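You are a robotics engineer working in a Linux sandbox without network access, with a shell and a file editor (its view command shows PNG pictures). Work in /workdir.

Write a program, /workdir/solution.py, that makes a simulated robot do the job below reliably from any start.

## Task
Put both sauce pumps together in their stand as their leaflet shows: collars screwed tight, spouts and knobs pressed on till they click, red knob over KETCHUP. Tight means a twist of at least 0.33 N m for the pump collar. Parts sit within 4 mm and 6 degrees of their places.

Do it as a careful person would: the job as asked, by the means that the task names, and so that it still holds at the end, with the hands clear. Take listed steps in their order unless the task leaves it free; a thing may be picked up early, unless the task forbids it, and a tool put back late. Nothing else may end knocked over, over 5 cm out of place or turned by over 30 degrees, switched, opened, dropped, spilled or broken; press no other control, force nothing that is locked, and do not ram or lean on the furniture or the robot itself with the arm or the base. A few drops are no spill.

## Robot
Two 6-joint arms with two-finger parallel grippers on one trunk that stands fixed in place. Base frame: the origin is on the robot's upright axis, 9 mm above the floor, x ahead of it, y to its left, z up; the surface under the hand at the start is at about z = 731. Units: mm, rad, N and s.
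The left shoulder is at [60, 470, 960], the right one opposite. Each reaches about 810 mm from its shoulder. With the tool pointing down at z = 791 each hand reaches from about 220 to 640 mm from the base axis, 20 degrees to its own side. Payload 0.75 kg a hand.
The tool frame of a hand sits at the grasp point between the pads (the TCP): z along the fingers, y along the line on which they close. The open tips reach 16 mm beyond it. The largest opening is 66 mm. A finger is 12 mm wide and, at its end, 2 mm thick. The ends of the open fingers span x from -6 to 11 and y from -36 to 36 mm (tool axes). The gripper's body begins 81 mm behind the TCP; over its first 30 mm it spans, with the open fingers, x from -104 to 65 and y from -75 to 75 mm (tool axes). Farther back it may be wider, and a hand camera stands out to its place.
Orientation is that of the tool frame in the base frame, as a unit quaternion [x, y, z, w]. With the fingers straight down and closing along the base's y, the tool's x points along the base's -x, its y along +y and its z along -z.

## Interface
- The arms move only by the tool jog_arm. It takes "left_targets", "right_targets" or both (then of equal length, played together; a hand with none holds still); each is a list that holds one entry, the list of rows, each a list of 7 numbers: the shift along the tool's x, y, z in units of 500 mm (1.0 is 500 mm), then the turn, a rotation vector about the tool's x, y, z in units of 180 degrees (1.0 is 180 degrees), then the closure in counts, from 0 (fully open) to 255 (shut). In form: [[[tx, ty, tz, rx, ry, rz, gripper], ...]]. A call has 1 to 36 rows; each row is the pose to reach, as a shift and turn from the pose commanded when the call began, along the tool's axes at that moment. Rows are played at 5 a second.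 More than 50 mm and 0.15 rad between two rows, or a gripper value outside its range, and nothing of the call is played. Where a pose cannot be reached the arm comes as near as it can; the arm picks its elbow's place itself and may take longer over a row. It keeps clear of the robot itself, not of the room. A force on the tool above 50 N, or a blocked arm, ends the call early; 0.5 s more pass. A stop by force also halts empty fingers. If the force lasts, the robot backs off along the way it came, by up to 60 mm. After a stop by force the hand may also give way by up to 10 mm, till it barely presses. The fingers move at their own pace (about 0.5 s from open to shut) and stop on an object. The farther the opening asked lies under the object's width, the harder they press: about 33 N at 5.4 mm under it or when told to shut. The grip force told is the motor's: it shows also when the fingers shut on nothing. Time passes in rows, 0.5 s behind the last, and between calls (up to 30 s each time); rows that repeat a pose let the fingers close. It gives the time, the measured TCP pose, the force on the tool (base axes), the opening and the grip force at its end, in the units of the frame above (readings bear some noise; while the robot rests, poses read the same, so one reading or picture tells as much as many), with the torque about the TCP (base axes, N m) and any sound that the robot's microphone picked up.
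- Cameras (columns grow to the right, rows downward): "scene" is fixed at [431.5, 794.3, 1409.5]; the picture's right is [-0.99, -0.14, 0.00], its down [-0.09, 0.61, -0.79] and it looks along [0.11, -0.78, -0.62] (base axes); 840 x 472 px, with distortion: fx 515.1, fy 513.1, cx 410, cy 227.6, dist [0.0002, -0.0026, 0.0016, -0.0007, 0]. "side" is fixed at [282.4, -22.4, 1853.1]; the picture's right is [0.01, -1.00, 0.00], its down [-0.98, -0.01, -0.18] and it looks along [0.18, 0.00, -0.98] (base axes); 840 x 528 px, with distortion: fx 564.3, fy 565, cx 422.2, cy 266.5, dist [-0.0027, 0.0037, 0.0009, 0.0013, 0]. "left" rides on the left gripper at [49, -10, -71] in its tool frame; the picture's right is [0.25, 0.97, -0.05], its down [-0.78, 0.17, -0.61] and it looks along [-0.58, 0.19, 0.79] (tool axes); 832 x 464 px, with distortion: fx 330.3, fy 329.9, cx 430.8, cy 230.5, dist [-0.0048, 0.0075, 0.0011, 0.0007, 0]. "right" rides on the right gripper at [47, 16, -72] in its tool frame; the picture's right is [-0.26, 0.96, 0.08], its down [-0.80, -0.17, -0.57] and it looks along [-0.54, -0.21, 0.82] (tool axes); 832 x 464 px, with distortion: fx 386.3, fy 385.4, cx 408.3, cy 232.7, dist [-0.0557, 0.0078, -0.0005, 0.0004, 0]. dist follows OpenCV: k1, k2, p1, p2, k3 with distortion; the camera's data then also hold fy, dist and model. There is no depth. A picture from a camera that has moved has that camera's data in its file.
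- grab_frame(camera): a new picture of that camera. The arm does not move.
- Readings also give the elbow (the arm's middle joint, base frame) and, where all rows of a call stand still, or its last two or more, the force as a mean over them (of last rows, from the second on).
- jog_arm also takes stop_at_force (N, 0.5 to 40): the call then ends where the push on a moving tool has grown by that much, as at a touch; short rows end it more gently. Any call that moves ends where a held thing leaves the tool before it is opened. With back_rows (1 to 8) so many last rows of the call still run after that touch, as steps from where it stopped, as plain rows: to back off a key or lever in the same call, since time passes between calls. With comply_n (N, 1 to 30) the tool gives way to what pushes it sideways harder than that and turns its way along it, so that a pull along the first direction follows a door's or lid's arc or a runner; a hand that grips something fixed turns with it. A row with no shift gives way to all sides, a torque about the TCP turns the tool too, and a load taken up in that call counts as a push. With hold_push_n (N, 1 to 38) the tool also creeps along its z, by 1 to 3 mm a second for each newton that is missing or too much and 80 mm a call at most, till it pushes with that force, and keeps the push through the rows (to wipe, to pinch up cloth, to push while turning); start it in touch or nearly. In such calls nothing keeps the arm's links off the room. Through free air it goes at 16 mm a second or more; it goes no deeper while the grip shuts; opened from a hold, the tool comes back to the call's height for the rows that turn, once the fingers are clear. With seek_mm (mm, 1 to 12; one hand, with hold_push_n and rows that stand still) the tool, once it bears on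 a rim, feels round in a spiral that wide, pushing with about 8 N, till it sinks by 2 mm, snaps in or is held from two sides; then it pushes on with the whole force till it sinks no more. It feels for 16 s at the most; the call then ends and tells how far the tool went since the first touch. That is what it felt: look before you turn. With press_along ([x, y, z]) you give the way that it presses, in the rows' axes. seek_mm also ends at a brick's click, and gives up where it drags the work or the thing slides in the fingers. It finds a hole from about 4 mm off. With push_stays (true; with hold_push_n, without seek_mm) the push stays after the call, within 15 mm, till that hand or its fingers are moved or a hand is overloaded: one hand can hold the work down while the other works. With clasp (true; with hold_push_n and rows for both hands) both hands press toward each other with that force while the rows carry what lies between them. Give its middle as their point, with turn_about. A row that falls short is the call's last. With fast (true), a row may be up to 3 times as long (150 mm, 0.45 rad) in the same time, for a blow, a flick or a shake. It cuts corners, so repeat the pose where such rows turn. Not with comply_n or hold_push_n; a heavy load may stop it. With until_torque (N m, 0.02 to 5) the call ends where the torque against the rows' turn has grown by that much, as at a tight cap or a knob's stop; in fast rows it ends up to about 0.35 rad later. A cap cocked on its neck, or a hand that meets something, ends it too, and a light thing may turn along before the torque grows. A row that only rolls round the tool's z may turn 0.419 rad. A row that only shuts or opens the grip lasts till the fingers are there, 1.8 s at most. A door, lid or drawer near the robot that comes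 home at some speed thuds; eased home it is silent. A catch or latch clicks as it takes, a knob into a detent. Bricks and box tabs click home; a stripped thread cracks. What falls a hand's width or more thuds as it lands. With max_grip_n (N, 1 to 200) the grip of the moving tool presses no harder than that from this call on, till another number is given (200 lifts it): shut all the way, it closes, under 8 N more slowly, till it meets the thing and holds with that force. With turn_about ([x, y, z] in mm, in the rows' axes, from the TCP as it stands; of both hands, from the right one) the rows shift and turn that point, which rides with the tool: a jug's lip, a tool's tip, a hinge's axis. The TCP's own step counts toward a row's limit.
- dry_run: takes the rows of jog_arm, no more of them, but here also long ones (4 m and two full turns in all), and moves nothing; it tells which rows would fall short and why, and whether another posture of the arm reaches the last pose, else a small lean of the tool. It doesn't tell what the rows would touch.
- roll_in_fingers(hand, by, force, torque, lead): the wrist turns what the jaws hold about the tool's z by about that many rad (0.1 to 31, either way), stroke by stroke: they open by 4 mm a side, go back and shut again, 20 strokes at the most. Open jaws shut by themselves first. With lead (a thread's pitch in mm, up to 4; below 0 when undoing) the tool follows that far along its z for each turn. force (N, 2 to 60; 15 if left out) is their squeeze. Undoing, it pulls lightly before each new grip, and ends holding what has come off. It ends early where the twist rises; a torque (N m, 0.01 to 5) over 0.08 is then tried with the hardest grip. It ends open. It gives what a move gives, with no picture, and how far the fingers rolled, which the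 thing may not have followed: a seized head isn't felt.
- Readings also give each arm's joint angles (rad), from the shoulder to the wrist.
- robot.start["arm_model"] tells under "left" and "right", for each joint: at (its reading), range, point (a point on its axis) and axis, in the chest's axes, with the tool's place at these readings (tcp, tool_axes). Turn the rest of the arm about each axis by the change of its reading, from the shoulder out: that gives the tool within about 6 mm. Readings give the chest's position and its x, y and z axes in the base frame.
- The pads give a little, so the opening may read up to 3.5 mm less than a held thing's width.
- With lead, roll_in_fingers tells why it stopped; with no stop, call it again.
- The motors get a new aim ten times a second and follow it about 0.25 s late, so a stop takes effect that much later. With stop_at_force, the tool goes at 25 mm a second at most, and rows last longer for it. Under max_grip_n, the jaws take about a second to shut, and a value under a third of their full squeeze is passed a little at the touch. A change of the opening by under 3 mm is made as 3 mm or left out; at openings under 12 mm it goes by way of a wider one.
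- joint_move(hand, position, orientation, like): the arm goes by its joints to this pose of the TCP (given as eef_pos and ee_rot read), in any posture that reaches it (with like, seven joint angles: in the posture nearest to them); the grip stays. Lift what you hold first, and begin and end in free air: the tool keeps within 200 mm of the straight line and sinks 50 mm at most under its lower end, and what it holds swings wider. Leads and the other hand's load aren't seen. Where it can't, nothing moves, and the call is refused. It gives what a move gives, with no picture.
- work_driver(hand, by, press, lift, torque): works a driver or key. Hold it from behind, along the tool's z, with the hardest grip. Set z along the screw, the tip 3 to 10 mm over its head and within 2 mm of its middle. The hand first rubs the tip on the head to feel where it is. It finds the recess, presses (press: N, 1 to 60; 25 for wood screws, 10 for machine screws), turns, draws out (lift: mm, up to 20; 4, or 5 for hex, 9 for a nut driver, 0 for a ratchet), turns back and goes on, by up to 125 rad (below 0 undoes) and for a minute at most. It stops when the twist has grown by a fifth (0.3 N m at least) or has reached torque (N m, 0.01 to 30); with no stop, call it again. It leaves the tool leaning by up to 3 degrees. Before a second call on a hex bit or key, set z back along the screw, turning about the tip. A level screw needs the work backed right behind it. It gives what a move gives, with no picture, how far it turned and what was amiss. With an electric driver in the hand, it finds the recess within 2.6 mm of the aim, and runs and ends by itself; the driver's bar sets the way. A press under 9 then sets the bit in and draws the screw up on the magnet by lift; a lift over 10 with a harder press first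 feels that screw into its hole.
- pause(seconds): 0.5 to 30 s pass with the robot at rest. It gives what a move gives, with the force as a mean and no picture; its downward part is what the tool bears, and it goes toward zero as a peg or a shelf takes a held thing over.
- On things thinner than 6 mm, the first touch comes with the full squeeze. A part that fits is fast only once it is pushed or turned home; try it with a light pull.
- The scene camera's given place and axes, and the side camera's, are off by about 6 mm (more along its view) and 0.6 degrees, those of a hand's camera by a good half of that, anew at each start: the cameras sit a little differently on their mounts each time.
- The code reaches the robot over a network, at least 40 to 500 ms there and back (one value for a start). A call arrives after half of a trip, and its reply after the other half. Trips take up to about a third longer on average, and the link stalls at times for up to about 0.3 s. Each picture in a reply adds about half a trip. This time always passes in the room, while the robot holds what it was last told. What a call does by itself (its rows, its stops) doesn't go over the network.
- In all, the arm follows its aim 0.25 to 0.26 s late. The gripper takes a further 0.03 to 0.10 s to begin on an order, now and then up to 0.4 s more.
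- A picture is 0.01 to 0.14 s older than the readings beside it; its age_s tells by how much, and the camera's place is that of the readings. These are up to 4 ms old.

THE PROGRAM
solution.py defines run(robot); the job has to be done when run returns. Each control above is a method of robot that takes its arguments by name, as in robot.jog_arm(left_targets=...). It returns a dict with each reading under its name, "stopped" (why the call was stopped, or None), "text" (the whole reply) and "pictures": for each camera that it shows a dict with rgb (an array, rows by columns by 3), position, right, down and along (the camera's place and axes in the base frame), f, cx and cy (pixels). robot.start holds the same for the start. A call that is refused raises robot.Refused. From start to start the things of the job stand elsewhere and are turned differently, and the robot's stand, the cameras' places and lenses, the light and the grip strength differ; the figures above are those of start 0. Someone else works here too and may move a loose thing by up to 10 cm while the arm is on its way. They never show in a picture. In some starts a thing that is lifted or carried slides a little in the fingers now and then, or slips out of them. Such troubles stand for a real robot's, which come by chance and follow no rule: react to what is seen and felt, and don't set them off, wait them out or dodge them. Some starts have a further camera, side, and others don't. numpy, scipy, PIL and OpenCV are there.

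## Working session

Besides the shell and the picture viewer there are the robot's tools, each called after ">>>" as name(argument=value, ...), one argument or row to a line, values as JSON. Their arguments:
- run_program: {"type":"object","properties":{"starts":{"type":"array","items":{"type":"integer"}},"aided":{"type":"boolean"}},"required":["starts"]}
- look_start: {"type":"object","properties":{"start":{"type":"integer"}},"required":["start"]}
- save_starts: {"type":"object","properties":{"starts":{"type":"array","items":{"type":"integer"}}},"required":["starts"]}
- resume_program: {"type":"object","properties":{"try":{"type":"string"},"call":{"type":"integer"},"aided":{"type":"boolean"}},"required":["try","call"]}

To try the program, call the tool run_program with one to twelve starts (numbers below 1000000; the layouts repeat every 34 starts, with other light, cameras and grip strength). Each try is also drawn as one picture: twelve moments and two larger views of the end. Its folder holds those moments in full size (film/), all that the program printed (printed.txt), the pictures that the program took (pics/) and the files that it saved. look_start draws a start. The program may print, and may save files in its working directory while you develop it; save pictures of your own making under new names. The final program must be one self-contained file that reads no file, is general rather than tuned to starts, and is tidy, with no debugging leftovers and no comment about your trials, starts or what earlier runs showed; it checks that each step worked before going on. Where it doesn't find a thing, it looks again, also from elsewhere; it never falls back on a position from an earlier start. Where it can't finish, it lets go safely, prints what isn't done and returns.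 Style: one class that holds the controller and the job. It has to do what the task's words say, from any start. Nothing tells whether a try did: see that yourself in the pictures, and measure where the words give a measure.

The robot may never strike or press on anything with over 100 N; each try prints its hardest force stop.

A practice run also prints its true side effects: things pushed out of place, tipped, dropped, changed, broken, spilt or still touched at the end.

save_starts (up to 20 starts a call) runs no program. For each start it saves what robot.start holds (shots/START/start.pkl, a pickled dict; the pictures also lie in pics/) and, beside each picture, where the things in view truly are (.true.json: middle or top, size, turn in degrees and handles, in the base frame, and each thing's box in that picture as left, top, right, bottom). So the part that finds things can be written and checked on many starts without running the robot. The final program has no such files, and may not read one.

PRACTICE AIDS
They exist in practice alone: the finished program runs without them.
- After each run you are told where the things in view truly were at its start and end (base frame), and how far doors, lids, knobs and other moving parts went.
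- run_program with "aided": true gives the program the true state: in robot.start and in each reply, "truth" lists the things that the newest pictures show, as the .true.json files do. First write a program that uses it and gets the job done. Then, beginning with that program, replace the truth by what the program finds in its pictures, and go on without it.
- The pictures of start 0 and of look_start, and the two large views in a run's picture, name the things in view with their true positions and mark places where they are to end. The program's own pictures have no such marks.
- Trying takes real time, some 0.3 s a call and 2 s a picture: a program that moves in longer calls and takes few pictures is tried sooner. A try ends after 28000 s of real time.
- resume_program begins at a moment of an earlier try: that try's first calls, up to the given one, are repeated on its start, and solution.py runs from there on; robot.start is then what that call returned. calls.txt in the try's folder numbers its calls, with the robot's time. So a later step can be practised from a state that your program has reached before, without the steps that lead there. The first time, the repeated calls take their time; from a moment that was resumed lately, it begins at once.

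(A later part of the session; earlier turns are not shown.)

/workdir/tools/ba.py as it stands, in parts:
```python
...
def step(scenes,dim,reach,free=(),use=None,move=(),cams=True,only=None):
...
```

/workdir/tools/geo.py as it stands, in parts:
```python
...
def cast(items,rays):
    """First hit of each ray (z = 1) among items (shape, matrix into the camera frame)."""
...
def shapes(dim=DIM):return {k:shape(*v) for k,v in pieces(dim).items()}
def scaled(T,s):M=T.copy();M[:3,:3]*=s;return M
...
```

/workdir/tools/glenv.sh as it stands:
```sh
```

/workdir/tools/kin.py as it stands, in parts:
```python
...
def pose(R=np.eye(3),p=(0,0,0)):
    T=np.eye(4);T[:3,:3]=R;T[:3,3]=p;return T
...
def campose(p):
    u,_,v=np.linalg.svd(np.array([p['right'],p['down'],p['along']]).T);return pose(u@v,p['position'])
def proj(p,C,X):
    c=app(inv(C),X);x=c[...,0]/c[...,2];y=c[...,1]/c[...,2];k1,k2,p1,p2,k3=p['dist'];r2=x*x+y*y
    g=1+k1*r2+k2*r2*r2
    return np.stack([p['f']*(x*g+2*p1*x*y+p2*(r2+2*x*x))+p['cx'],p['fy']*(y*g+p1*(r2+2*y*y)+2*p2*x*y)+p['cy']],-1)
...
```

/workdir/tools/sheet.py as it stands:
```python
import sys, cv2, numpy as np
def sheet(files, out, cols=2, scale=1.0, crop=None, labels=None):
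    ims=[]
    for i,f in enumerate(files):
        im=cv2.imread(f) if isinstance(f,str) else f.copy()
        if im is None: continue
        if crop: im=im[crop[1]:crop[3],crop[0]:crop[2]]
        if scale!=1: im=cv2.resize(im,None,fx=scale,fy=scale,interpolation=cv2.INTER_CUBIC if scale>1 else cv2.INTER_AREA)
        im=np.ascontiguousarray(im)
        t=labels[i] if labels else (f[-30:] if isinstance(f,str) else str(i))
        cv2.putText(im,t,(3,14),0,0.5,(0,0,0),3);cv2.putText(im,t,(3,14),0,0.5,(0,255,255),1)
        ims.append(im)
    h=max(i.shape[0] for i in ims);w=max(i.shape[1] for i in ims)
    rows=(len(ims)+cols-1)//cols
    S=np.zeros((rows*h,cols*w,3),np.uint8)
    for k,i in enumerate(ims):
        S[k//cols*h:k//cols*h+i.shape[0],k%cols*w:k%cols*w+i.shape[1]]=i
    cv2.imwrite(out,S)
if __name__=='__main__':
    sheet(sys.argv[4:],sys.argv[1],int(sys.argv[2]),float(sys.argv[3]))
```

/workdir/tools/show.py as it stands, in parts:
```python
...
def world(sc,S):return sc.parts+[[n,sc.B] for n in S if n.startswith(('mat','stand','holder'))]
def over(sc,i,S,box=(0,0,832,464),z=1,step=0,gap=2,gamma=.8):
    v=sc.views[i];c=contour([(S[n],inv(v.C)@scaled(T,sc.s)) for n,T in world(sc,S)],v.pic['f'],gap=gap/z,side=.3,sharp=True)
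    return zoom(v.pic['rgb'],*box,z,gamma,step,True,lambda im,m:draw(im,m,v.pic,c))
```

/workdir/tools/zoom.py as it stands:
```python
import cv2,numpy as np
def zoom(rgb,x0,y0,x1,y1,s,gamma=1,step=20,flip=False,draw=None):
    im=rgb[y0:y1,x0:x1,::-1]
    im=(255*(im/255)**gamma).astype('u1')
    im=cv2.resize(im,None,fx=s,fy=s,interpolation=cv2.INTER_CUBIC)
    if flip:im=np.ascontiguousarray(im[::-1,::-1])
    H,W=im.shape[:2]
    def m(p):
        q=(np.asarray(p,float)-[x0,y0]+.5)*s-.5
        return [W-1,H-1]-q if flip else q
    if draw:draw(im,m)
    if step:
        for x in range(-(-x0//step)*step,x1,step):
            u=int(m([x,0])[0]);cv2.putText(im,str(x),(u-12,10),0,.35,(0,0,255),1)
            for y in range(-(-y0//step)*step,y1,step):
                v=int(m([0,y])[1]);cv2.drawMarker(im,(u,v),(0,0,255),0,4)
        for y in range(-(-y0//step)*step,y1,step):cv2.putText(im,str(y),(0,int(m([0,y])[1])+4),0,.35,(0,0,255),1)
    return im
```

```bash
cd /workdir && cat tools/geo.py tools/show.py tools/ba.py
```

```text
"""Mesh building, ray casting and contour extraction (development copy)."""
import numpy as np, cv2
from types import SimpleNamespace as NS
from kin import *
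NAMES=('room mat holder robot rim wall well tray kerb ketchup mustard pan pan_in grate jar jar_in lid lid_under neck neck_in '
       'socket socket_in barrel flange bore ball spring rod piston collar collar_top collar_in red yellow stem tube hub plug').split()
LB=NS(**{n:i for i,n in enumerate(NAMES)})
def loft(rings,labels):
    rings=np.asarray(rings,float);k,n,_=rings.shape
    a=(np.arange(k-1)[:,None]*n+np.arange(n)).ravel();b=a-a%n+(a+1)%n
    L=np.repeat(np.broadcast_to(labels,k-1),n)
    return rings.reshape(-1,3),np.r_[np.c_[a,b,b+n],np.c_[a,b+n,a+n]],np.r_[L,L]
def lathe(profile,labels,at=(0,0),half=(0,0),n=28):
    """Profile (r, z), walked with the solid on its left, swept round a rectangle of half sizes."""
    a=(np.arange(n)+.5)*2*np.pi/n;d=np.c_[np.cos(a),np.sin(a)]
    d=d/(np.cos(np.pi/n) if half[0] else np.sinc(1/n))
    return loft([np.c_[np.sign(d)*half*(r is not None)+d*(r or 0)+at,np.full(n,z)] for r,z in profile],labels)
def box(x0,x1,y0,y1,z0,z1,labels):
    return lathe([(None,z0),(0,z0),(0,z1),(None,z1)],labels,((x0+x1)/2,(y0+y1)/2),(abs(x1-x0)/2,abs(y1-y0)/2),4)
def tube(path,r,label,n=14):
    P=np.asarray(path,float);t=np.diff(P,axis=0);t/=np.linalg.norm(t,axis=1)[:,None]
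    t=np.r_[t[:1],t[1:]+t[:-1],t[-1:]];t/=np.linalg.norm(t,axis=1)[:,None]
    u=np.cross([0,1,0] if np.ptp(P[:,1])==0 else [0,0,1],t);u/=np.linalg.norm(u,axis=1)[:,None];v=np.cross(t,u);a=np.arange(n)*2*np.pi/n
    R=P[:,None]+r/np.sinc(1/n)*(u[:,None]*np.cos(a)[:,None]+v[:,None]*np.sin(a)[:,None])
    return loft(np.r_[R[:1]*0+P[0],R,R[:1]*0+P[-1]],label)
def shape(*pieces):
    V=np.concatenate([p[0] for p in pieces]);off=np.cumsum([0]+[len(p[0]) for p in pieces])
    F=np.concatenate([p[1]+o for p,o in zip(pieces,off)]);L=np.concatenate([p[2] for p in pieces])
    _,first,same=np.unique(np.c_[V.round(3),np.repeat(off[:-1],np.diff(off))],axis=0,return_index=True,return_inverse=True)
    F=first[same][F];N=np.cross(V[F[:,1]]-V[F[:,0]],V[F[:,2]]-V[F[:,0]]);A=np.linalg.norm(N,axis=1)
    ok=A>1e-6;F,L,N=F[ok],L[ok],N[ok]/A[ok,None]
    e=np.sort(np.r_[F[:,:2],F[:,1:],F[:,::2]],axis=1);f=np.tile(np.arange(len(F)),3);key=e[:,0]*len(V)+e[:,1]
    _,i=np.unique(key,return_index=True);_,j=np.unique(key[::-1],return_index=True)
    E=np.c_[e[i],f[i],f[::-1][j]];bend=(N[E[:,2]]*N[E[:,3]]).sum(1);line=(L[E[:,2]]!=L[E[:,3]])|(E[:,2]==E[:,3])
    keep=line|(bend<.99999);mid=(V.min(0)+V.max(0))/2
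    return NS(V=V,F=F,L=L,N=N,D=(N*V[F[:,0]]).sum(1),E=E[keep],line=line[keep],sharp=bend[keep]<.8,mid=mid,radius=np.linalg.norm(V-mid,axis=1).max())
def cast(items,rays):
    """First hit of each ray (z = 1) among items (shape, matrix into the camera frame)."""
    depth=np.full(len(rays),1e4);label=np.zeros(len(rays),int);owner=np.full(len(rays),-1)
    unit=rays/np.linalg.norm(rays,axis=1)[:,None]
    for k,(s,M) in enumerate(items):
        c=app(M,s.mid);far=c@c-s.radius**2
        near=np.flatnonzero(unit@c>(np.sqrt(far) if far>0 else -1e9))
        if not len(near):continue
        front=s.N@np.linalg.solve(M[:3,:3],-M[:3,3])>s.D
        if not front.any():continue
        t=app(M,s.V)[s.F[front]];w=np.cross(t,t[:,[1,2,0]]);w/=(w[:,0]*t[:,2]).sum(1)[:,None,None]-1e-9
        r=rays[near].astype('f');w=w.astype('f');a,b,c=r@w[:,0].T,r@w[:,1].T,r@w[:,2].T
        q=(a+b+c)*(np.minimum(np.minimum(a,b),c)>=0);f=q.argmax(1);d=1/np.maximum(q[np.arange(len(f)),f],1e-5)
        hit=d<depth[near];i=near[hit];depth[i]=d[hit];label[i]=s.L[front][f[hit]];owner[i]=k
    return depth,label,owner
def contour(items,f,gap=5,side=1.0,which=None,sharp=False,lim=(1.45,.82)):
    out=[]
    for k,(s,M) in enumerate(items):
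        if which is not None and k not in which:continue
        front=s.N@np.linalg.solve(M[:3,:3],-M[:3,3])>s.D;a,b=front[s.E[:,2]],front[s.E[:,3]]
        E=s.E[(a!=b)|(a&(s.line|(s.sharp&sharp)))];X=app(M,s.V);A,B=X[E[:,0]],X[E[:,1]]
        ok=np.maximum(A[:,2],B[:,2])>15;E,A,B=E[ok],A[ok],B[ok]
        if not len(E):continue
        cut=(15-A[:,2])/(B[:,2]-A[:,2]+1e-9);t0=np.where(A[:,2]<15,cut,0);t1=np.where(B[:,2]<15,cut,1)
        A,B=A+(B-A)*t0[:,None],A+(B-A)*t1[:,None]
        d=B[:,:2]/B[:,2:]-A[:,:2]/A[:,2:];l=np.linalg.norm(d,axis=1)+1e-9;cum=np.r_[0,np.cumsum(l)]
        at=np.arange(gap/f/2,cum[-1],gap/f);i=np.searchsorted(cum,at)-1;u=(at-cum[i])/l[i]
        u=u*A[i,2]/(u*A[i,2]+(1-u)*B[i,2]);P=A[i]+(B[i]-A[i])*u[:,None]
        o=np.c_[P,d[i,1]/l[i],-d[i,0]/l[i],np.full(len(i),k),E[i,:2],t0[i]+(t1-t0)[i]*u]
        out.append(o[(np.abs(P[:,:2]/P[:,2:])<lim).all(1)])
    o=np.concatenate(out+[np.zeros((0,9))]);P=o[:,:3];n=o[:,3:5];k=o[:,5].astype(int);r=P/P[:,2:];off=np.c_[n,0*k]*side/f
    dep,lab,own=(x.reshape(2,-1) for x in cast(items,np.r_[r-off,r+off]))
    ok=(dep.max(0)>P[:,2]*(1-3.5*side/f))&(own==k).any(0)&((lab[0]!=lab[1])|sharp)
    flip=own[0]!=k;n=np.where(flip[:,None],-n,n);lab=np.where(flip,lab[::-1],lab);other=np.where(flip,own[0],own[1])
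    return NS(P=P[ok],n=n[ok],item=k[ok],a=lab[0,ok],b=lab[1,ok],other=other[ok],v=o[ok,6:8].astype(int),t=o[ok,8])
DIM=dict(mat_x0=-178,mat_x1=146,mat_y=408,mat_h=10,st_x=59,st_y=110,st_h=82,open_x=52,open_y0=5,open_y1=99,base_x=-125,base_h=3,
 tr_x0=-123,tr_x1=-60,tr_y=105,tr_h=9,tr_w=3,lab_y=52,lab_w=40,lab_z0=42,lab_z1=70,
 pan_r=5,pan_w=2.5,pan_b=0,gr_w=2.5,jar_r=8,jar_w=3,jar_b=0,lid_z0=5,lid_z1=7.5,sk_x=45,sk_y=40,neck_x=12,neck_r=18,neck_b=16.5,neck_z=13,neck_i=14,neck_h=25,
 so_x=-28,so_r=9.5,so_i=5.5,so_h=21,ba_r=13.3,ba_z=87,ba_i=11,ba_c=2,pi_h=15,pi_c=2.5,rod_r=5.5,co_i=6.3,co_r=24.2,co_b=20,co_c=1,kn_s=13.5,kn_z0=12,kn_z1=17,kn_z2=27,kn_t=18.5,
 sp_r=4.8,pl_r=5,pl_h=12,hub_z=30,sp_z=53.8,sp_x=62,sp_b=9,sp_e=36,sp_a=.15,
 h1x=-30,h1y=165,h1r=17,h1h=22,h2x=-30,h2y=228,h2r=14,h2h=14,h3x=-30,h3y=290,h3r=7,h3h=14,h4x=-25,h4y=365,h4r=10,h4h=12,h5x=-105,h5y=305,h5r=7,h5h=5)
def finger(p=None):
    o=np.array([(-2.7,16),(7.7,16),(20.8,-41.3),(25.8,-46.5),(29,-51),(29.7,-56),(26.5,-62),(20,-65.3),(-21,-65.3),(-27.5,-62),(-30,-56),(-27.8,-48.5),(-25,-41.3)],float)
    i=np.array([(1.6,-2.4),(1.8,-2.4),(10.4,-44),(15.8,-51),(21,-55),(23,-57),(22.5,-59.5),(20,-60.5),(-18,-60.5),(-20,-60),(-21,-57),(-19.5,-51),(-16.5,-44)],float)
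    inner=lambda z:np.interp(z,[-66,-42,16],[7,5.9,0]);outer=lambda z:np.interp(z,[-66,-46,16],[26.7,26.5,1])
    ring=lambda q,f:np.c_[q[:,0],f(q[:,1]),q[:,1]]
    return [loft([ring(i,outer),ring(o,outer),ring(o,inner),ring(i,inner),ring(i,outer)][::-1],LB.robot),box(-21,21,7,26.7,-80,-65,LB.robot)]
def pieces(dim):
    d=NS(**dim);L=LB;S={};N=None
    S['mat']=[lathe([(0,-d.mat_h),(0,-1.5),(-1.5,0),(N,0)],L.mat,((d.mat_x0+d.mat_x1)/2,0),((d.mat_x1-d.mat_x0)/2,d.mat_y),4)]
    for k,ri in zip('12345',(14,11,0,5.5,4.5)):
        for sg in(1,-1):
            r,h=dim[f'h{k}r'],dim[f'h{k}h']
            S[f'holder{k}{sg}']=[lathe([(r,0),(r,h),(ri,h),(ri,0)],L.holder,(dim[f'h{k}x'],sg*dim[f'h{k}y']),n=20)]
    h=d.st_h
    S['stand']=[lathe([(0,d.base_h),(0,h),(-3,h),(-3,d.base_h+.1),(N,d.base_h+.1)],[L.wall,L.rim,L.well,L.well],half=(d.st_x,d.st_y),n=4),
        box(d.base_x,d.st_x,-d.st_y,d.st_y,0,d.base_h,L.wall),box(-d.open_x,d.open_x,-d.open_y0,d.open_y0,h-3,h,[L.well,L.well,L.rim]),
        lathe([(0,d.base_h),(0,d.tr_h),(-d.tr_w,d.tr_h),(-d.tr_w,d.base_h+.1),(N,d.base_h+.1)],[L.wall,L.wall,L.tray,L.tray],((d.tr_x0+d.tr_x1)/2,0),((d.tr_x1-d.tr_x0)/2,d.tr_y),4)]
    for sg,l in((1,L.ketchup),(-1,L.mustard)):
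        S['stand']+=[box(sg*d.open_x,sg*(d.st_x-2),2-d.st_y,d.st_y-2,h-3,h,[L.well,L.well,L.rim]),box(-d.open_x,d.open_x,sg*d.open_y1,sg*(d.st_y-2),h-3,h,[L.well,L.well,L.rim]),
            box(-d.st_x-.5,-d.st_x,sg*d.lab_y-d.lab_w,sg*d.lab_y+d.lab_w,d.lab_z0,d.lab_z1,l)]
    r=d.pan_r;S['pan']=[lathe([(N,0),(r-d.pan_b-1,0),(r-d.pan_b,1),(r,13.4),(r-.6,14),(r-d.pan_w,14),(r-d.pan_w,2),(N,2)],[L.pan]*5+[L.pan_in]*2,half=(26.5-r,100-r),n=16)]
    S['grate']=[box(-21.5,21.5,-94.5,94.5,0,16,L.grate)]
    r=d.jar_r;S['jar']=[lathe([(N,0),(r-d.jar_b-1,0),(r-d.jar_b,1),(r,91.4),(r-.6,92),(r-d.jar_w,92),(r-d.jar_w-d.jar_b,3),(N,3)],[L.jar]*5+[L.jar_in]*2,half=(50-r,45-r),n=20)]
    S['lid']=[box(-52,52,-47,47,d.lid_z0,d.lid_z1,[L.lid_under,L.lid,L.lid]),lathe([(-2,d.lid_z0),(-2,0),(0,0),(0,d.lid_z0)],L.lid_under,half=(d.sk_x,d.sk_y),n=4),
        lathe([(d.neck_b,d.lid_z1),(d.neck_b,d.neck_z-1),(d.neck_r,d.neck_z),(d.neck_r,d.neck_h-2),(d.neck_b,d.neck_h),(d.neck_i,d.neck_h),(d.neck_i,d.lid_z1+.1),(N,d.lid_z1+.1)],[L.neck]*5+[L.neck_in]*2,(d.neck_x,0)),
        lathe([(d.so_r,d.lid_z1),(d.so_r,d.so_h),(d.so_i,d.so_h),(d.so_i,d.lid_z1+.1),(N,d.lid_z1+.1)],[L.socket]*2+[L.socket_in]*2,(d.so_x,0),n=20)]
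    S['barrel']=[lathe([(N,0),(d.ba_r-d.ba_c,0),(d.ba_r,d.ba_c*1.5),(d.ba_r,d.ba_z),(17.5,d.ba_z),(17.5,95),(d.ba_i,95),(d.ba_i,6),(N,6)],[L.barrel]*3+[L.flange]*3+[L.bore]*2)]
    S['ball']=[lathe([(8.03*np.sin(a),8-8.03*np.cos(a)) for a in np.linspace(0,np.pi,11)],L.ball,n=20)]
    S['spring']=[lathe([(N,.5),(9.6,.5),(9.6,49.5),(N,49.5)],L.spring,n=20)]
    S['plunger']=[lathe([(N,0),(10.25-d.pi_c,0),(10.25,d.pi_c),(10.25,d.pi_h),(d.rod_r,d.pi_h),(d.rod_r,72),(d.rod_r-1,73),(N,73)],[L.piston]*4+[L.rod]*3,n=20)]
    S['collar']=[lathe([(d.co_b,0),(d.co_r-.5,0),(d.co_r,3),(d.co_r,23),(d.co_r-d.co_c,26.5),(d.co_i,26.5),(d.co_i,23),(d.co_b,23),(d.co_b,0)],[L.collar]*4+[L.collar_top]+[L.collar_in]*3)]
    for n,l in(('red',L.red),('yellow',L.yellow)):
        S[n]=[lathe([(N,0),(d.kn_s,0),(d.kn_s,d.kn_z0),(21,d.kn_z1),(21,d.kn_z2),(d.kn_t,30),(N,30)],[L.stem]*2+[l]*4)]
    b=d.sp_b;e=np.pi/2-d.sp_a
    P=[(0,0,d.hub_z)]+[(-b+b*np.cos(a),0,d.sp_z-b+b*np.sin(a)) for a in np.linspace(0,np.pi/2,5)]+[(-d.sp_x+b-b*np.sin(a),0,d.sp_z-b+b*np.cos(a)) for a in np.linspace(0,e,5)]
    P+=[(P[-1][0]-(P[-1][2]-d.sp_e)*np.tan(d.sp_a),0,d.sp_e)]
    S['spout']=[lathe([(N,0),(d.pl_r-1,0),(d.pl_r,1.5),(d.pl_r,d.pl_h),(8.5,d.pl_h),(8.5,d.hub_z),(N,d.hub_z)],[L.plug]*3+[L.hub]*3,n=20),tube(P,d.sp_r,L.tube)]
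    return S
def shapes(dim=DIM):return {k:shape(*v) for k,v in pieces(dim).items()}
def scaled(T,s):M=T.copy();M[:3,:3]*=s;return M
TRUE={'drip pan':('pan',90),'drip grate':('grate',90),'pump barrel':('barrel',0),'valve ball':('ball',0),'pump spring':('spring',0),'pump plunger':('plunger',0),'sauce jar':('jar',90),'pump lid':('lid',90),'pump collar':('collar',0),'pump spout':('spout',90)}
def truth_parts(truth,S,s):
    out=[]
    for t in truth:
        if t['name'] not in TRUE:continue
        n,dy=TRUE[t['name']]
        if t['tilt']>3 and n!='ball':continue
        R=rz(np.radians(t['yaw']+dy));out.append([n,pose(R,np.array(t['centre'])-R@S[n].mid*s)])
    return out
def draw(im,m,pic,c,col=(255,0,255)):
    for u in m(proj(pic,np.eye(4),c.P)):
        if 0<=u[0]<im.shape[1]-1 and 0<=u[1]<im.shape[0]-1:im[int(u[1]+.5),int(u[0]+.5)]=col
from geo import *
from sheet import sheet
from zoom import zoom
def world(sc,S):return sc.parts+[[n,sc.B] for n in S if n.startswith(('mat','stand','holder'))]
def over(sc,i,S,box=(0,0,832,464),z=1,step=0,gap=2,gamma=.8):
    v=sc.views[i];c=contour([(S[n],inv(v.C)@scaled(T,sc.s)) for n,T in world(sc,S)],v.pic['f'],gap=gap/z,side=.3,sharp=True)
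    return zoom(v.pic['rgb'],*box,z,gamma,step,True,lambda im,m:draw(im,m,v.pic,c))
from show import *
def profiles(img,pic,c,ts):
    u=proj(pic,np.eye(4),c.P);g=(u[:,None]+c.n[:,None]*ts[None,:,None]).astype('f');tn=np.c_[-c.n[:,1],c.n[:,0]][:,None].astype('f')
    return sum(cv2.remap(img,g+tn*k,None,cv2.INTER_LINEAR,borderMode=cv2.BORDER_REPLICATE) for k in(-1.5,0,1.5))/3,u
def edges(v,c,reach):
    ts=np.arange(-reach-2,reach+2.01,.5);img=cv2.GaussianBlur(v.pic['rgb'].astype('f'),(0,0),.7)
    P,u=profiles(img,v.pic,c,ts);G=np.linalg.norm(P[:,4:]-P[:,:-4],axis=2);t=ts[2:-2]
    gr=np.clip((np.log((P[...,1]+5)/(P[...,0]+5))-.25)*6,-1,1);mb=np.isin(c.b,(1,2))*1.-np.isin(c.a,(1,2))
    from scipy.ndimage import gaussian_filter1d as gf
    step=gf(gr,4,axis=1,order=1)[:,2:-2]*mb[:,None]*5
    peak=np.zeros_like(G,bool);peak[:,1:-1]=(G[:,1:-1]>G[:,:-2])&(G[:,1:-1]>=G[:,2:])&(G[:,1:-1]>12)
    sc=np.where(peak,(np.minimum(G/80,1)**.5+np.clip(step,-.3,2)*1.5)*np.exp(-(t/reach)**2*.8),0);j=np.clip(sc.argmax(1),1,len(t)-2);i=np.arange(len(j))
    a,b,d=G[i,j-1],G[i,j],G[i,j+1];off=t[j]+.25*(a-d)/(a-2*b+d-1e-6)
    ui=u.round().astype(int);ok=(sc[i,j]>0)&(ui>3).all(1)&(ui<[828,460]).all(1);ui=np.clip(ui,0,[831,463]);ok&=~v.fm[ui[:,1],ui[:,0]]
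    return off,ok
def step(scenes,dim,reach,free=(),use=None,move=(),cams=True,only=None):
    S=shapes(dim);dV={}
    for k in free:
        P=pieces({**dim,k:dim[k]+.01});dV[k]={n:(np.concatenate([p[0] for p in P[n]])-S[n].V)/.01 for n in S};dV[k]={n:d for n,d in dV[k].items() if np.abs(d).max()>0}
    N=len(free)+sum(6*(len(s.views)+len(s.parts)+1) for s in scenes);H=np.zeros((N,N));g=np.zeros(N);o=len(free);res=[];damp=np.full(N,3.)
    for sc in scenes:
        sc.o=o;W=world(sc,S);oc=o+6*(len(sc.parts)+1)
        for k in range(len(sc.parts)+1):damp[o+6*k:o+6*k+6]=([1e12,1e12,1e3,3,3,1e3] if W[k][0]!='spout' else [1e3]*3+[3]*3) if W[k][0] in move else 1e14
        for vi,v in enumerate(sc.views):
            damp[oc+6*vi:oc+6*vi+6]=[3e4]*3+[1]*3 if cams else 1e14
            if getattr(v,'bad',0):continue
            I=inv(v.C);f=v.pic['f'];c=contour([(S[n],I@scaled(T,sc.s)) for n,T in W],f,gap=4,side=.5,sharp=reach<4,which=[k for k,(n,T) in enumerate(W) if use is None or n.startswith(use)])
            if len(c.P)<20:continue
            off,ok=edges(v,c,reach);w=ok/(1+(off/(reach*.3))**2)**1.5;v.fit=np.mean(np.abs(off[ok])<1) if ok.any() else 0;res.append(off[ok])
            X=app(v.C,c.P);G=np.c_[c.n,-(c.n*c.P[:,:2]).sum(1)/c.P[:,2]]*(f/c.P[:,2:])@v.C[:3,:3].T
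            J=np.zeros((len(X),len(free)+6*len(sc.parts)+12));v.piv=app(v.C,[0,0,100]);J[:,-6:]=-np.c_[np.cross(X-v.piv,G),G]
            for k in np.unique(c.item):
                m=c.item==k;n,T=W[k];kk=len(free)+6*min(k,len(sc.parts));J[m,kk:kk+6]=np.c_[np.cross(X[m]-T[:3,3],G[m]),G[m]]
                for j,p in enumerate(free):
                    if n in dV[p]:d=dV[p][n];t=c.t[m,None];J[m,j]=((d[c.v[m,0]]*(1-t)+d[c.v[m,1]]*t)@T[:3,:3].T*sc.s*G[m]).sum(1)
            idx=np.r_[0:len(free),o:oc,oc+6*vi:oc+6*vi+6];H[np.ix_(idx,idx)]+=J.T@(J*w[:,None]);g[idx]+=J.T@(w*np.nan_to_num(off))
        o=oc+6*len(sc.views)
    x=np.linalg.solve(H+np.diag(damp),g)*1.3
    def upd(T,d,p):R=Rot.from_rotvec(d[:3]).as_matrix();return pose(R,p-R@p+d[3:])@T
    for j,k in enumerate(free):dim[k]+=x[j]
    for sc in scenes:
        d=x[sc.o:sc.o+6*(len(sc.views)+len(sc.parts)+1)].reshape(-1,6)
        for p,e in zip(sc.parts,d):p[1]=upd(p[1],e,p[1][:3,3])
        sc.B=upd(sc.B,d[len(sc.parts)],sc.B[:3,3])
        for v,e in zip(sc.views,d[len(sc.parts)+1:]):
            if hasattr(v,'piv'):v.C=upd(v.C,e,v.piv)
    r=np.concatenate(res);return round(np.median(np.abs(r)),3)
def ortho(sc,z,xr,yr,s=2,B=None,sel=None):
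    B=sc.B if B is None else B
    U,V=np.meshgrid(np.arange(yr[1],yr[0],-1/s),np.arange(xr[1],xr[0],-1/s));X=app(scaled(B,sc.s),np.stack([V,U,0*U+z],-1));acc=0;ws=1e-30
    for v in sc.views:
        if getattr(v,'fit',0)<.5:continue
        uv=proj(v.pic,v.C,X).astype('f');d=X-v.C[:3,3];n=np.linalg.norm(d,axis=2)
        w=cv2.remap((~v.fm).astype('f'),uv,None,0)*(d@v.C[:3,2]/n>.55)*(-d[...,2]/n)**40
        acc=acc+cv2.remap(v.pic['rgb'],uv,None,2)*w[...,None];ws=ws+w
    im=np.ascontiguousarray((255*(acc/ws[...,None]/255)**.7).astype('u1')[...,::-1])
    for y in range(yr[0],yr[1],20):
        if y%40==0:cv2.putText(im,str(y),(int((yr[1]-y)*s)-10,10),0,.35,(0,0,255),1)
        for x in range(xr[0],xr[1],20):cv2.drawMarker(im,(int((yr[1]-y)*s),int((xr[1]-x)*s)),(0,0,255),0,3)
    for x in range(xr[0],xr[1],20):cv2.putText(im,str(x),(0,int((xr[1]-x)*s)+4),0,.35,(0,0,255),1)
    return im
```

View /workdir/start0/pics/000_scene.png

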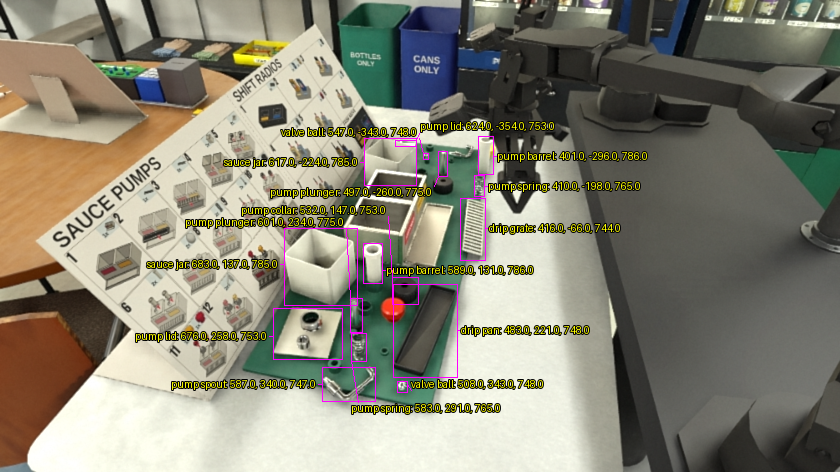

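View /workdir/start0/pics/000_side.png

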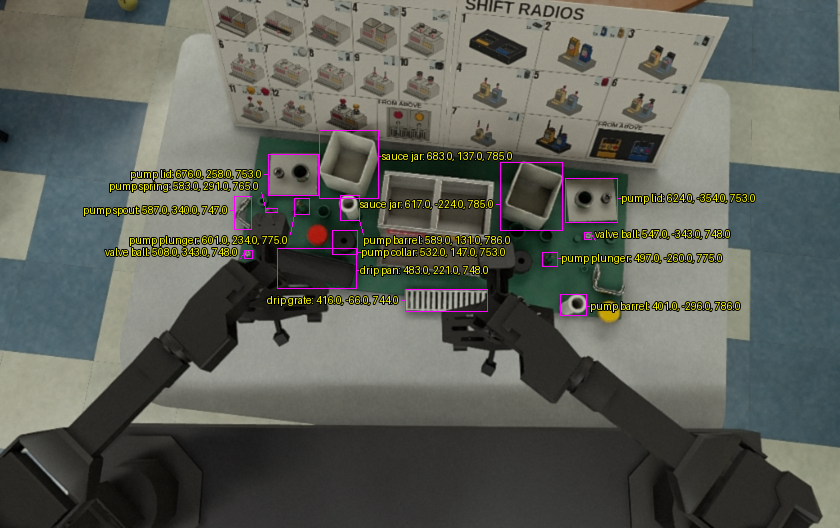

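```bash
cd /workdir && cat tools/measure0.py tools/sheet.py tools/zoom.py tools/glenv.sh; cat solution.py; df -h . ; free -m
```

```text
import sys; sys.path.insert(0,'tools')
from geo import *
import json
from sheet import sheet
from zoom import zoom
from scipy.optimize import minimize
from scipy.ndimage import map_coordinates as mc
S=shapes();SC=np.array(json.load(open('tools/scales.json')))/1.04
def classes(rgb):
    x=cv2.GaussianBlur(rgb.astype('f'),(0,0),1.2)+4;r,g,b=x[...,0],x[...,1],x[...,2]
    return np.clip((np.log(g/r)-.25)*6,-1,1)*(g>b*.98)+(g<=b*.98)*-1.
scenes=[]
for st,stand in((6,(573,-48,0)),(3,(618,-21,2.5))):
    L=pickle.load(open(f'runs/006_start{st}/log.pkl','rb'));s=SC[st];tr=L[0]['r']['truth'];z=[t for t in tr if t['name']=='sauce jar'][0]['foot_top_z'][0]
    parts=truth_parts(tr,S,s);B=pose(rz(np.radians(stand[2])),[stand[0],stand[1],z]);views=[]
    for h in SIDE:
        E=[e for e in L if e['cam']==h];fm=np.percentile([e['pic']['rgb'].max(2) for e in E],75,axis=0)<105;fm=cv2.dilate(fm.astype('u1'),np.ones((9,9)))>0
        for e in E:
            if e['r']['truth']!=tr and st==6:continue
            p=e['pic'];C=campose(p);G=cv2.GaussianBlur(classes(p['rgb'])*~fm,(0,0),2)
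            W=parts+[[n,B] for n in S if n.startswith(('mat','stand','holder'))]
            u,v=np.meshgrid(np.arange(-1.2,1.2,.018),np.arange(-.7,.7,.018));rays=np.c_[u.ravel(),v.ravel(),np.ones(u.size)]
            dep,lab,_=cast([(S[n],inv(C)@scaled(T,s)) for n,T in W],rays);X=app(C,rays*np.minimum(dep,400)[:,None]);w=np.where((lab==1)|(lab==2),1.,-1.)
            piv=np.array(e['r'][h+'_eef_pos'])
            def cam(x):R=Rot.from_rotvec(x[:3]/200).as_matrix();return pose(R,piv-R@piv+x[3:])@C
            def cost(x):uv=proj(p,cam(x),X);return -(mc(G,uv.T[::-1],order=1)*w).sum()+(x[3:]**2).sum()*.5
            r=minimize(cost,np.zeros(6),method='Powell',options=dict(xtol=.1,ftol=1e-3))
            views.append(NS(pic=p,C=cam(r.x),fm=fm,hand=h,r=e['r']))
    scenes.append(NS(s=s,parts=parts,B=B,views=views,start=st))
pickle.dump(scenes,open('v/scenes.pkl','wb'))
import sys, cv2, numpy as np
def sheet(files, out, cols=2, scale=1.0, crop=None, labels=None):
    ims=[]
    for i,f in enumerate(files):
        im=cv2.imread(f) if isinstance(f,str) else f.copy()
        if im is None: continue
        if crop: im=im[crop[1]:crop[3],crop[0]:crop[2]]
        if scale!=1: im=cv2.resize(im,None,fx=scale,fy=scale,interpolation=cv2.INTER_CUBIC if scale>1 else cv2.INTER_AREA)
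        im=np.ascontiguousarray(im)
        t=labels[i] if labels else (f[-30:] if isinstance(f,str) else str(i))
        cv2.putText(im,t,(3,14),0,0.5,(0,0,0),3);cv2.putText(im,t,(3,14),0,0.5,(0,255,255),1)
        ims.append(im)
    h=max(i.shape[0] for i in ims);w=max(i.shape[1] for i in ims)
    rows=(len(ims)+cols-1)//cols
    S=np.zeros((rows*h,cols*w,3),np.uint8)
    for k,i in enumerate(ims):
        S[k//cols*h:k//cols*h+i.shape[0],k%cols*w:k%cols*w+i.shape[1]]=i
    cv2.imwrite(out,S)
if __name__=='__main__':
    sheet(sys.argv[4:],sys.argv[1],int(sys.argv[2]),float(sys.argv[3]))
import cv2,numpy as np
def zoom(rgb,x0,y0,x1,y1,s,gamma=1,step=20,flip=False,draw=None):
    im=rgb[y0:y1,x0:x1,::-1]
    im=(255*(im/255)**gamma).astype('u1')
    im=cv2.resize(im,None,fx=s,fy=s,interpolation=cv2.INTER_CUBIC)
    if flip:im=np.ascontiguousarray(im[::-1,::-1])
    H,W=im.shape[:2]
    def m(p):
        q=(np.asarray(p,float)-[x0,y0]+.5)*s-.5
        return [W-1,H-1]-q if flip else q
    if draw:draw(im,m)
    if step:
        for x in range(-(-x0//step)*step,x1,step):
            u=int(m([x,0])[0]);cv2.putText(im,str(x),(u-12,10),0,.35,(0,0,255),1)
            for y in range(-(-y0//step)*step,y1,step):
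                v=int(m([0,y])[1]);cv2.drawMarker(im,(u,v),(0,0,255),0,4)
        for y in range(-(-y0//step)*step,y1,step):cv2.putText(im,str(y),(0,int(m([0,y])[1])+4),0,.35,(0,0,255),1)
    return im
import sys;sys.path.insert(0,'/workdir/tools')
from kin import *
D=np.diag([-1.,1,-1]);rad=np.radians
def tool(yaw,tilt,p):return pose(rz(rad(yaw))@ry(-rad(tilt))@D,p)
def run(robot):
    b=Bot(robot);tr=robot.start['truth']
    z=[t for t in tr if t['name']=='sauce jar'][0]['foot_top_z'][0]
    def get(n,s=1):return np.array([t['centre'] for t in tr if t['name']==n and t['centre'][1]*s>0][0])
    b.jmove('left',tool(0,0,[400,260,1000]))
    C=pose(rz(rad(90))@ry(rad(90))@rz(rad(90))@rx(-.2),[400,-20,960]);b.jmove('right',C@inv(b.mount['right']))
    b.jmove('left',tool(90,0,[400,190,950]));b.jmove('left',tool(-90,-10,[330,150,800]))
    b.jmove('left',tool(-90,0,[350,300,900]));b.jmove('left',tool(0,-25,[380,510,800]))
    for g in(0,64,128,192,255):
        b.rows('left',[b.cmd['left']],g);b.shot('left','own')
    b.jmove('left',tool(0,0,[400,450,950]))
    def show(n,p,yaw,tilt,pre=0,dz=0,yaws=(0,90)):
        T=tool(yaw,tilt,p);U=tool(yaw,tilt,[p[0],p[1],z+190]);b.save()
        b.jmove('left',U,pre);b.lin('left',tool(yaw,tilt,p+[0,0,30]));b.lin('left',T,step=10);b.shot('left',n+' open')
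        b.rows('left',[T],255);b.shot('left',n+' shut');print(n,b.r['left_gripper_width'],b.r['left_grasp_force'],np.array(b.r['left_eef_pos'])-p)
        b.lin('left',U,step=20);b.shot('left',n+' up');print(b.r['left_gripper_width'],b.r['stopped'])
        for y in yaws:
            b.jmove('left',tool(y,0,[400,200,960+dz]));b.jmove('left',tool(y,0,[400,130 if n not in('pan','jar') else 200,960+dz]));b.shot('right',n)
        b.jmove('left',tool(-90,0,[400,200,960+dz]));b.jmove('left',tool(-90,50,[400,130+dz*1.5,960+dz]));b.shot('right',n)
        b.jmove('left',U);b.lin('left',tool(yaw,tilt,p+[0,0,8]),step=20);b.rows('left',[b.cmd['left']],pre);b.lin('left',U)
    show('spout',get('pump spout')+[-3,0,30],0,0,dz=40)
    show('barrel',get('pump barrel')+[0,0,45],-30,15,dz=55,yaws=(0,))
    show('pan',get('drip pan')+[0,0,14],-90,0,dz=10)
    show('jar',get('sauce jar')+[10,46,40],-13,25,pre=100,dz=50)
    b.save();print(len(b.log))
Filesystem      Size  Used Avail Use% Mounted on
/dev/vda        252G  2.4G   79G   3% /
               total        used        free      shared  buff/cache   available
Mem:            3984         321        3222          13         671        3663
Swap:              0           0           0
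```

```bash
cd /workdir && cat > tools/m2.py <<'EOF'
import sys; sys.path.insert(0,'tools')
from ba import *
import json,time
scenes=pickle.load(open('v/scenes.pkl','rb'))
dim=dict(DIM);dim.update(mat_x0=-177,mat_x1=141,mat_y=412,h1x=-18,h1y=175,h2x=-18,h2y=239,h3x=-16,h3y=305,h4x=-8,h4y=374,h5x=-79,h5y=326,st_h=87,lab_z0=48,lab_z1=76,lab_w=43)
for sc,(dx,dy,da) in zip(scenes,((-8,13,1),(10,-3,-.7))):sc.B=sc.B@pose(rz(np.radians(da)),[dx*sc.s,dy*sc.s,0])
from scipy.optimize import minimize
from scipy.ndimage import map_coordinates as mc
def classes(rgb):
    x=cv2.GaussianBlur(rgb.astype('f'),(0,0),1.2)+4;r,g,b=x[...,0],x[...,1],x[...,2]
    return np.clip((np.log(g/r)-.25)*6,-1,1)*(g>b*.98)+(g<=b*.98)*-1.
S=shapes(dim)
for sc in scenes:
    for v in sc.views:
        p=v.pic;C=campose(p);G=cv2.GaussianBlur(classes(p['rgb'])*~v.fm,(0,0),2)
        u,w=np.meshgrid(np.arange(-1.2,1.2,.018),np.arange(-.7,.7,.018));rays=np.c_[u.ravel(),w.ravel(),np.ones(u.size)]
        dep,lab,_=cast([(S[n],inv(v.C)@scaled(T,sc.s)) for n,T in world(sc,S)],rays);X=app(v.C,rays*np.minimum(dep,400)[:,None]);w=np.where((lab==1)|(lab==2),1.,-1.)
        piv=np.array(v.r[v.hand+'_eef_pos'])
        def cam(x):R=Rot.from_rotvec(x[:3]/200).as_matrix();return pose(R,piv-R@piv+x[3:])@C
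        def cost(x):uv=proj(p,cam(x),X);return -(mc(G,uv.T[::-1],order=1)*w).sum()+(x[3:]**2).sum()*.5+(x[:3]**2).sum()*.1
        r=minimize(cost,np.zeros(6),method='Powell',options=dict(xtol=.1,ftol=1e-3));v.C=cam(r.x)
t=time.time()
for reach in(10,8,6,5):print(reach,step(scenes,dim,reach,move=('mat',)),time.time()-t,flush=True)
free=[k for k in dim if k.startswith(('mat_x','mat_y','st_','h1','h2','h3','h4','h5','lab_','base_x','tr_x','tr_y','open_'))]
for reach in(6,5,5,4,4,3,3):print(reach,step(scenes,dim,reach,free,move=('mat',)),time.time()-t,flush=True)
print({k:round(float(dim[k]),1) for k in free})
for sc in scenes:print([round(float(getattr(v,'fit',0)),1) for v in sc.views])
pickle.dump((scenes,dim),open('v/scenes1.pkl','wb'))
EOF
python tools/m2.py
```

```text
10 3.157 3.6982333660125732
8 2.3 7.0014708042144775
6 1.751 10.17107343673706
5 1.485 13.321301937103271
6 1.583 16.894109964370728
5 1.339 20.156811475753784
5 1.291 23.398613452911377
4 1.104 26.622568130493164
4 1.075 29.855865478515625
3 1.04 34.09711933135986
3 1.015 38.31253933906555
{'mat_x0': -177.3, 'mat_x1': 142.0, 'mat_y': 410.8, 'st_x': 58.7, 'st_y': 110.0, 'st_h': 85.3, 'open_x': 52.2, 'open_y0': 4.9, 'open_y1': 99.5, 'base_x': -123.8, 'tr_x0': -122.6, 'tr_x1': -59.4, 'tr_y': 105.4, 'lab_y': 52.0, 'lab_w': 41.8, 'lab_z0': 46.9, 'lab_z1': 76.7, 'h1x': -17.4, 'h1y': 175.3, 'h1r': 17.4, 'h1h': 22.5, 'h2x': -17.5, 'h2y': 239.6, 'h2r': 13.4, 'h2h': 12.9, 'h3x': -16.8, 'h3y': 305.6, 'h3r': 6.6, 'h3h': 13.4, 'h4x': -8.7, 'h4y': 374.4, 'h4r': 9.7, 'h4h': 11.5, 'h5x': -78.9, 'h5y': 325.5, 'h5r': 6.5, 'h5h': 4.3}
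[0.5, 0.5, 0.6, 0.5, 0.5, 0.4, 0.5, 0.4, 0.5, 0.5, 0.4, 0.6, 0.7, 0.5, 0.5, 0.5, 0.4, 0.4, 0.5, 0.5, 0.4, 0.5, 0.5, 0.5, 0.6, 0.5, 0.5, 0.6, 0.4, 0.4, 0.5, 0.5, 0.5, 0.5, 0.4, 0.4, 0.4, 0.4, 0.5, 0.3, 0.5, 0.4, 0.4, 0.4, 0.4, 0.4, 0.4, 0.4, 0.4, 0.4, 0.4, 0.4, 0.4]
[0.5, 0.6, 0.6, 0.6, 0.4, 0.5, 0.7, 0.7, 0.6, 0.5, 0.6, 0.6, 0.4, 0.5, 0.5, 0.4, 0.6, 0.6, 0.6, 0.5, 0.7, 0.5, 0.5, 0.4, 0.3, 0.6, 0.5, 0.6, 0.5, 0.4, 0.5, 0.4, 0.4, 0.5, 0.4, 0.5, 0.5, 0.5, 0.4, 0.5, 0.8, 0.5, 0.6, 0.4, 0.5, 0.4, 0.4, 0.5, 0.4, 0.5, 0.7, 0.6, 0.4, 0.5, 0.5, 0.4, 0.4, 0.4, 0.4, 0.6, 0.4, 0.4, 0.5, 0.4]
```

```bash
cd /workdir && cat > /tmp/a.py <<'EOF'
import sys; sys.path.insert(0,'tools')
from ba import *
scenes,dim=pickle.load(open('v/scenes1.pkl','rb'));S=shapes(dim)
sc=scenes[1]
idx=[1,6,20,30,40,44,50,59]
sheet([over(sc,i,S) for i in idx],'v/a.png',2,labels=[str(i) for i in idx])
EOF
python /tmp/a.py
```

```text
(no output)
```

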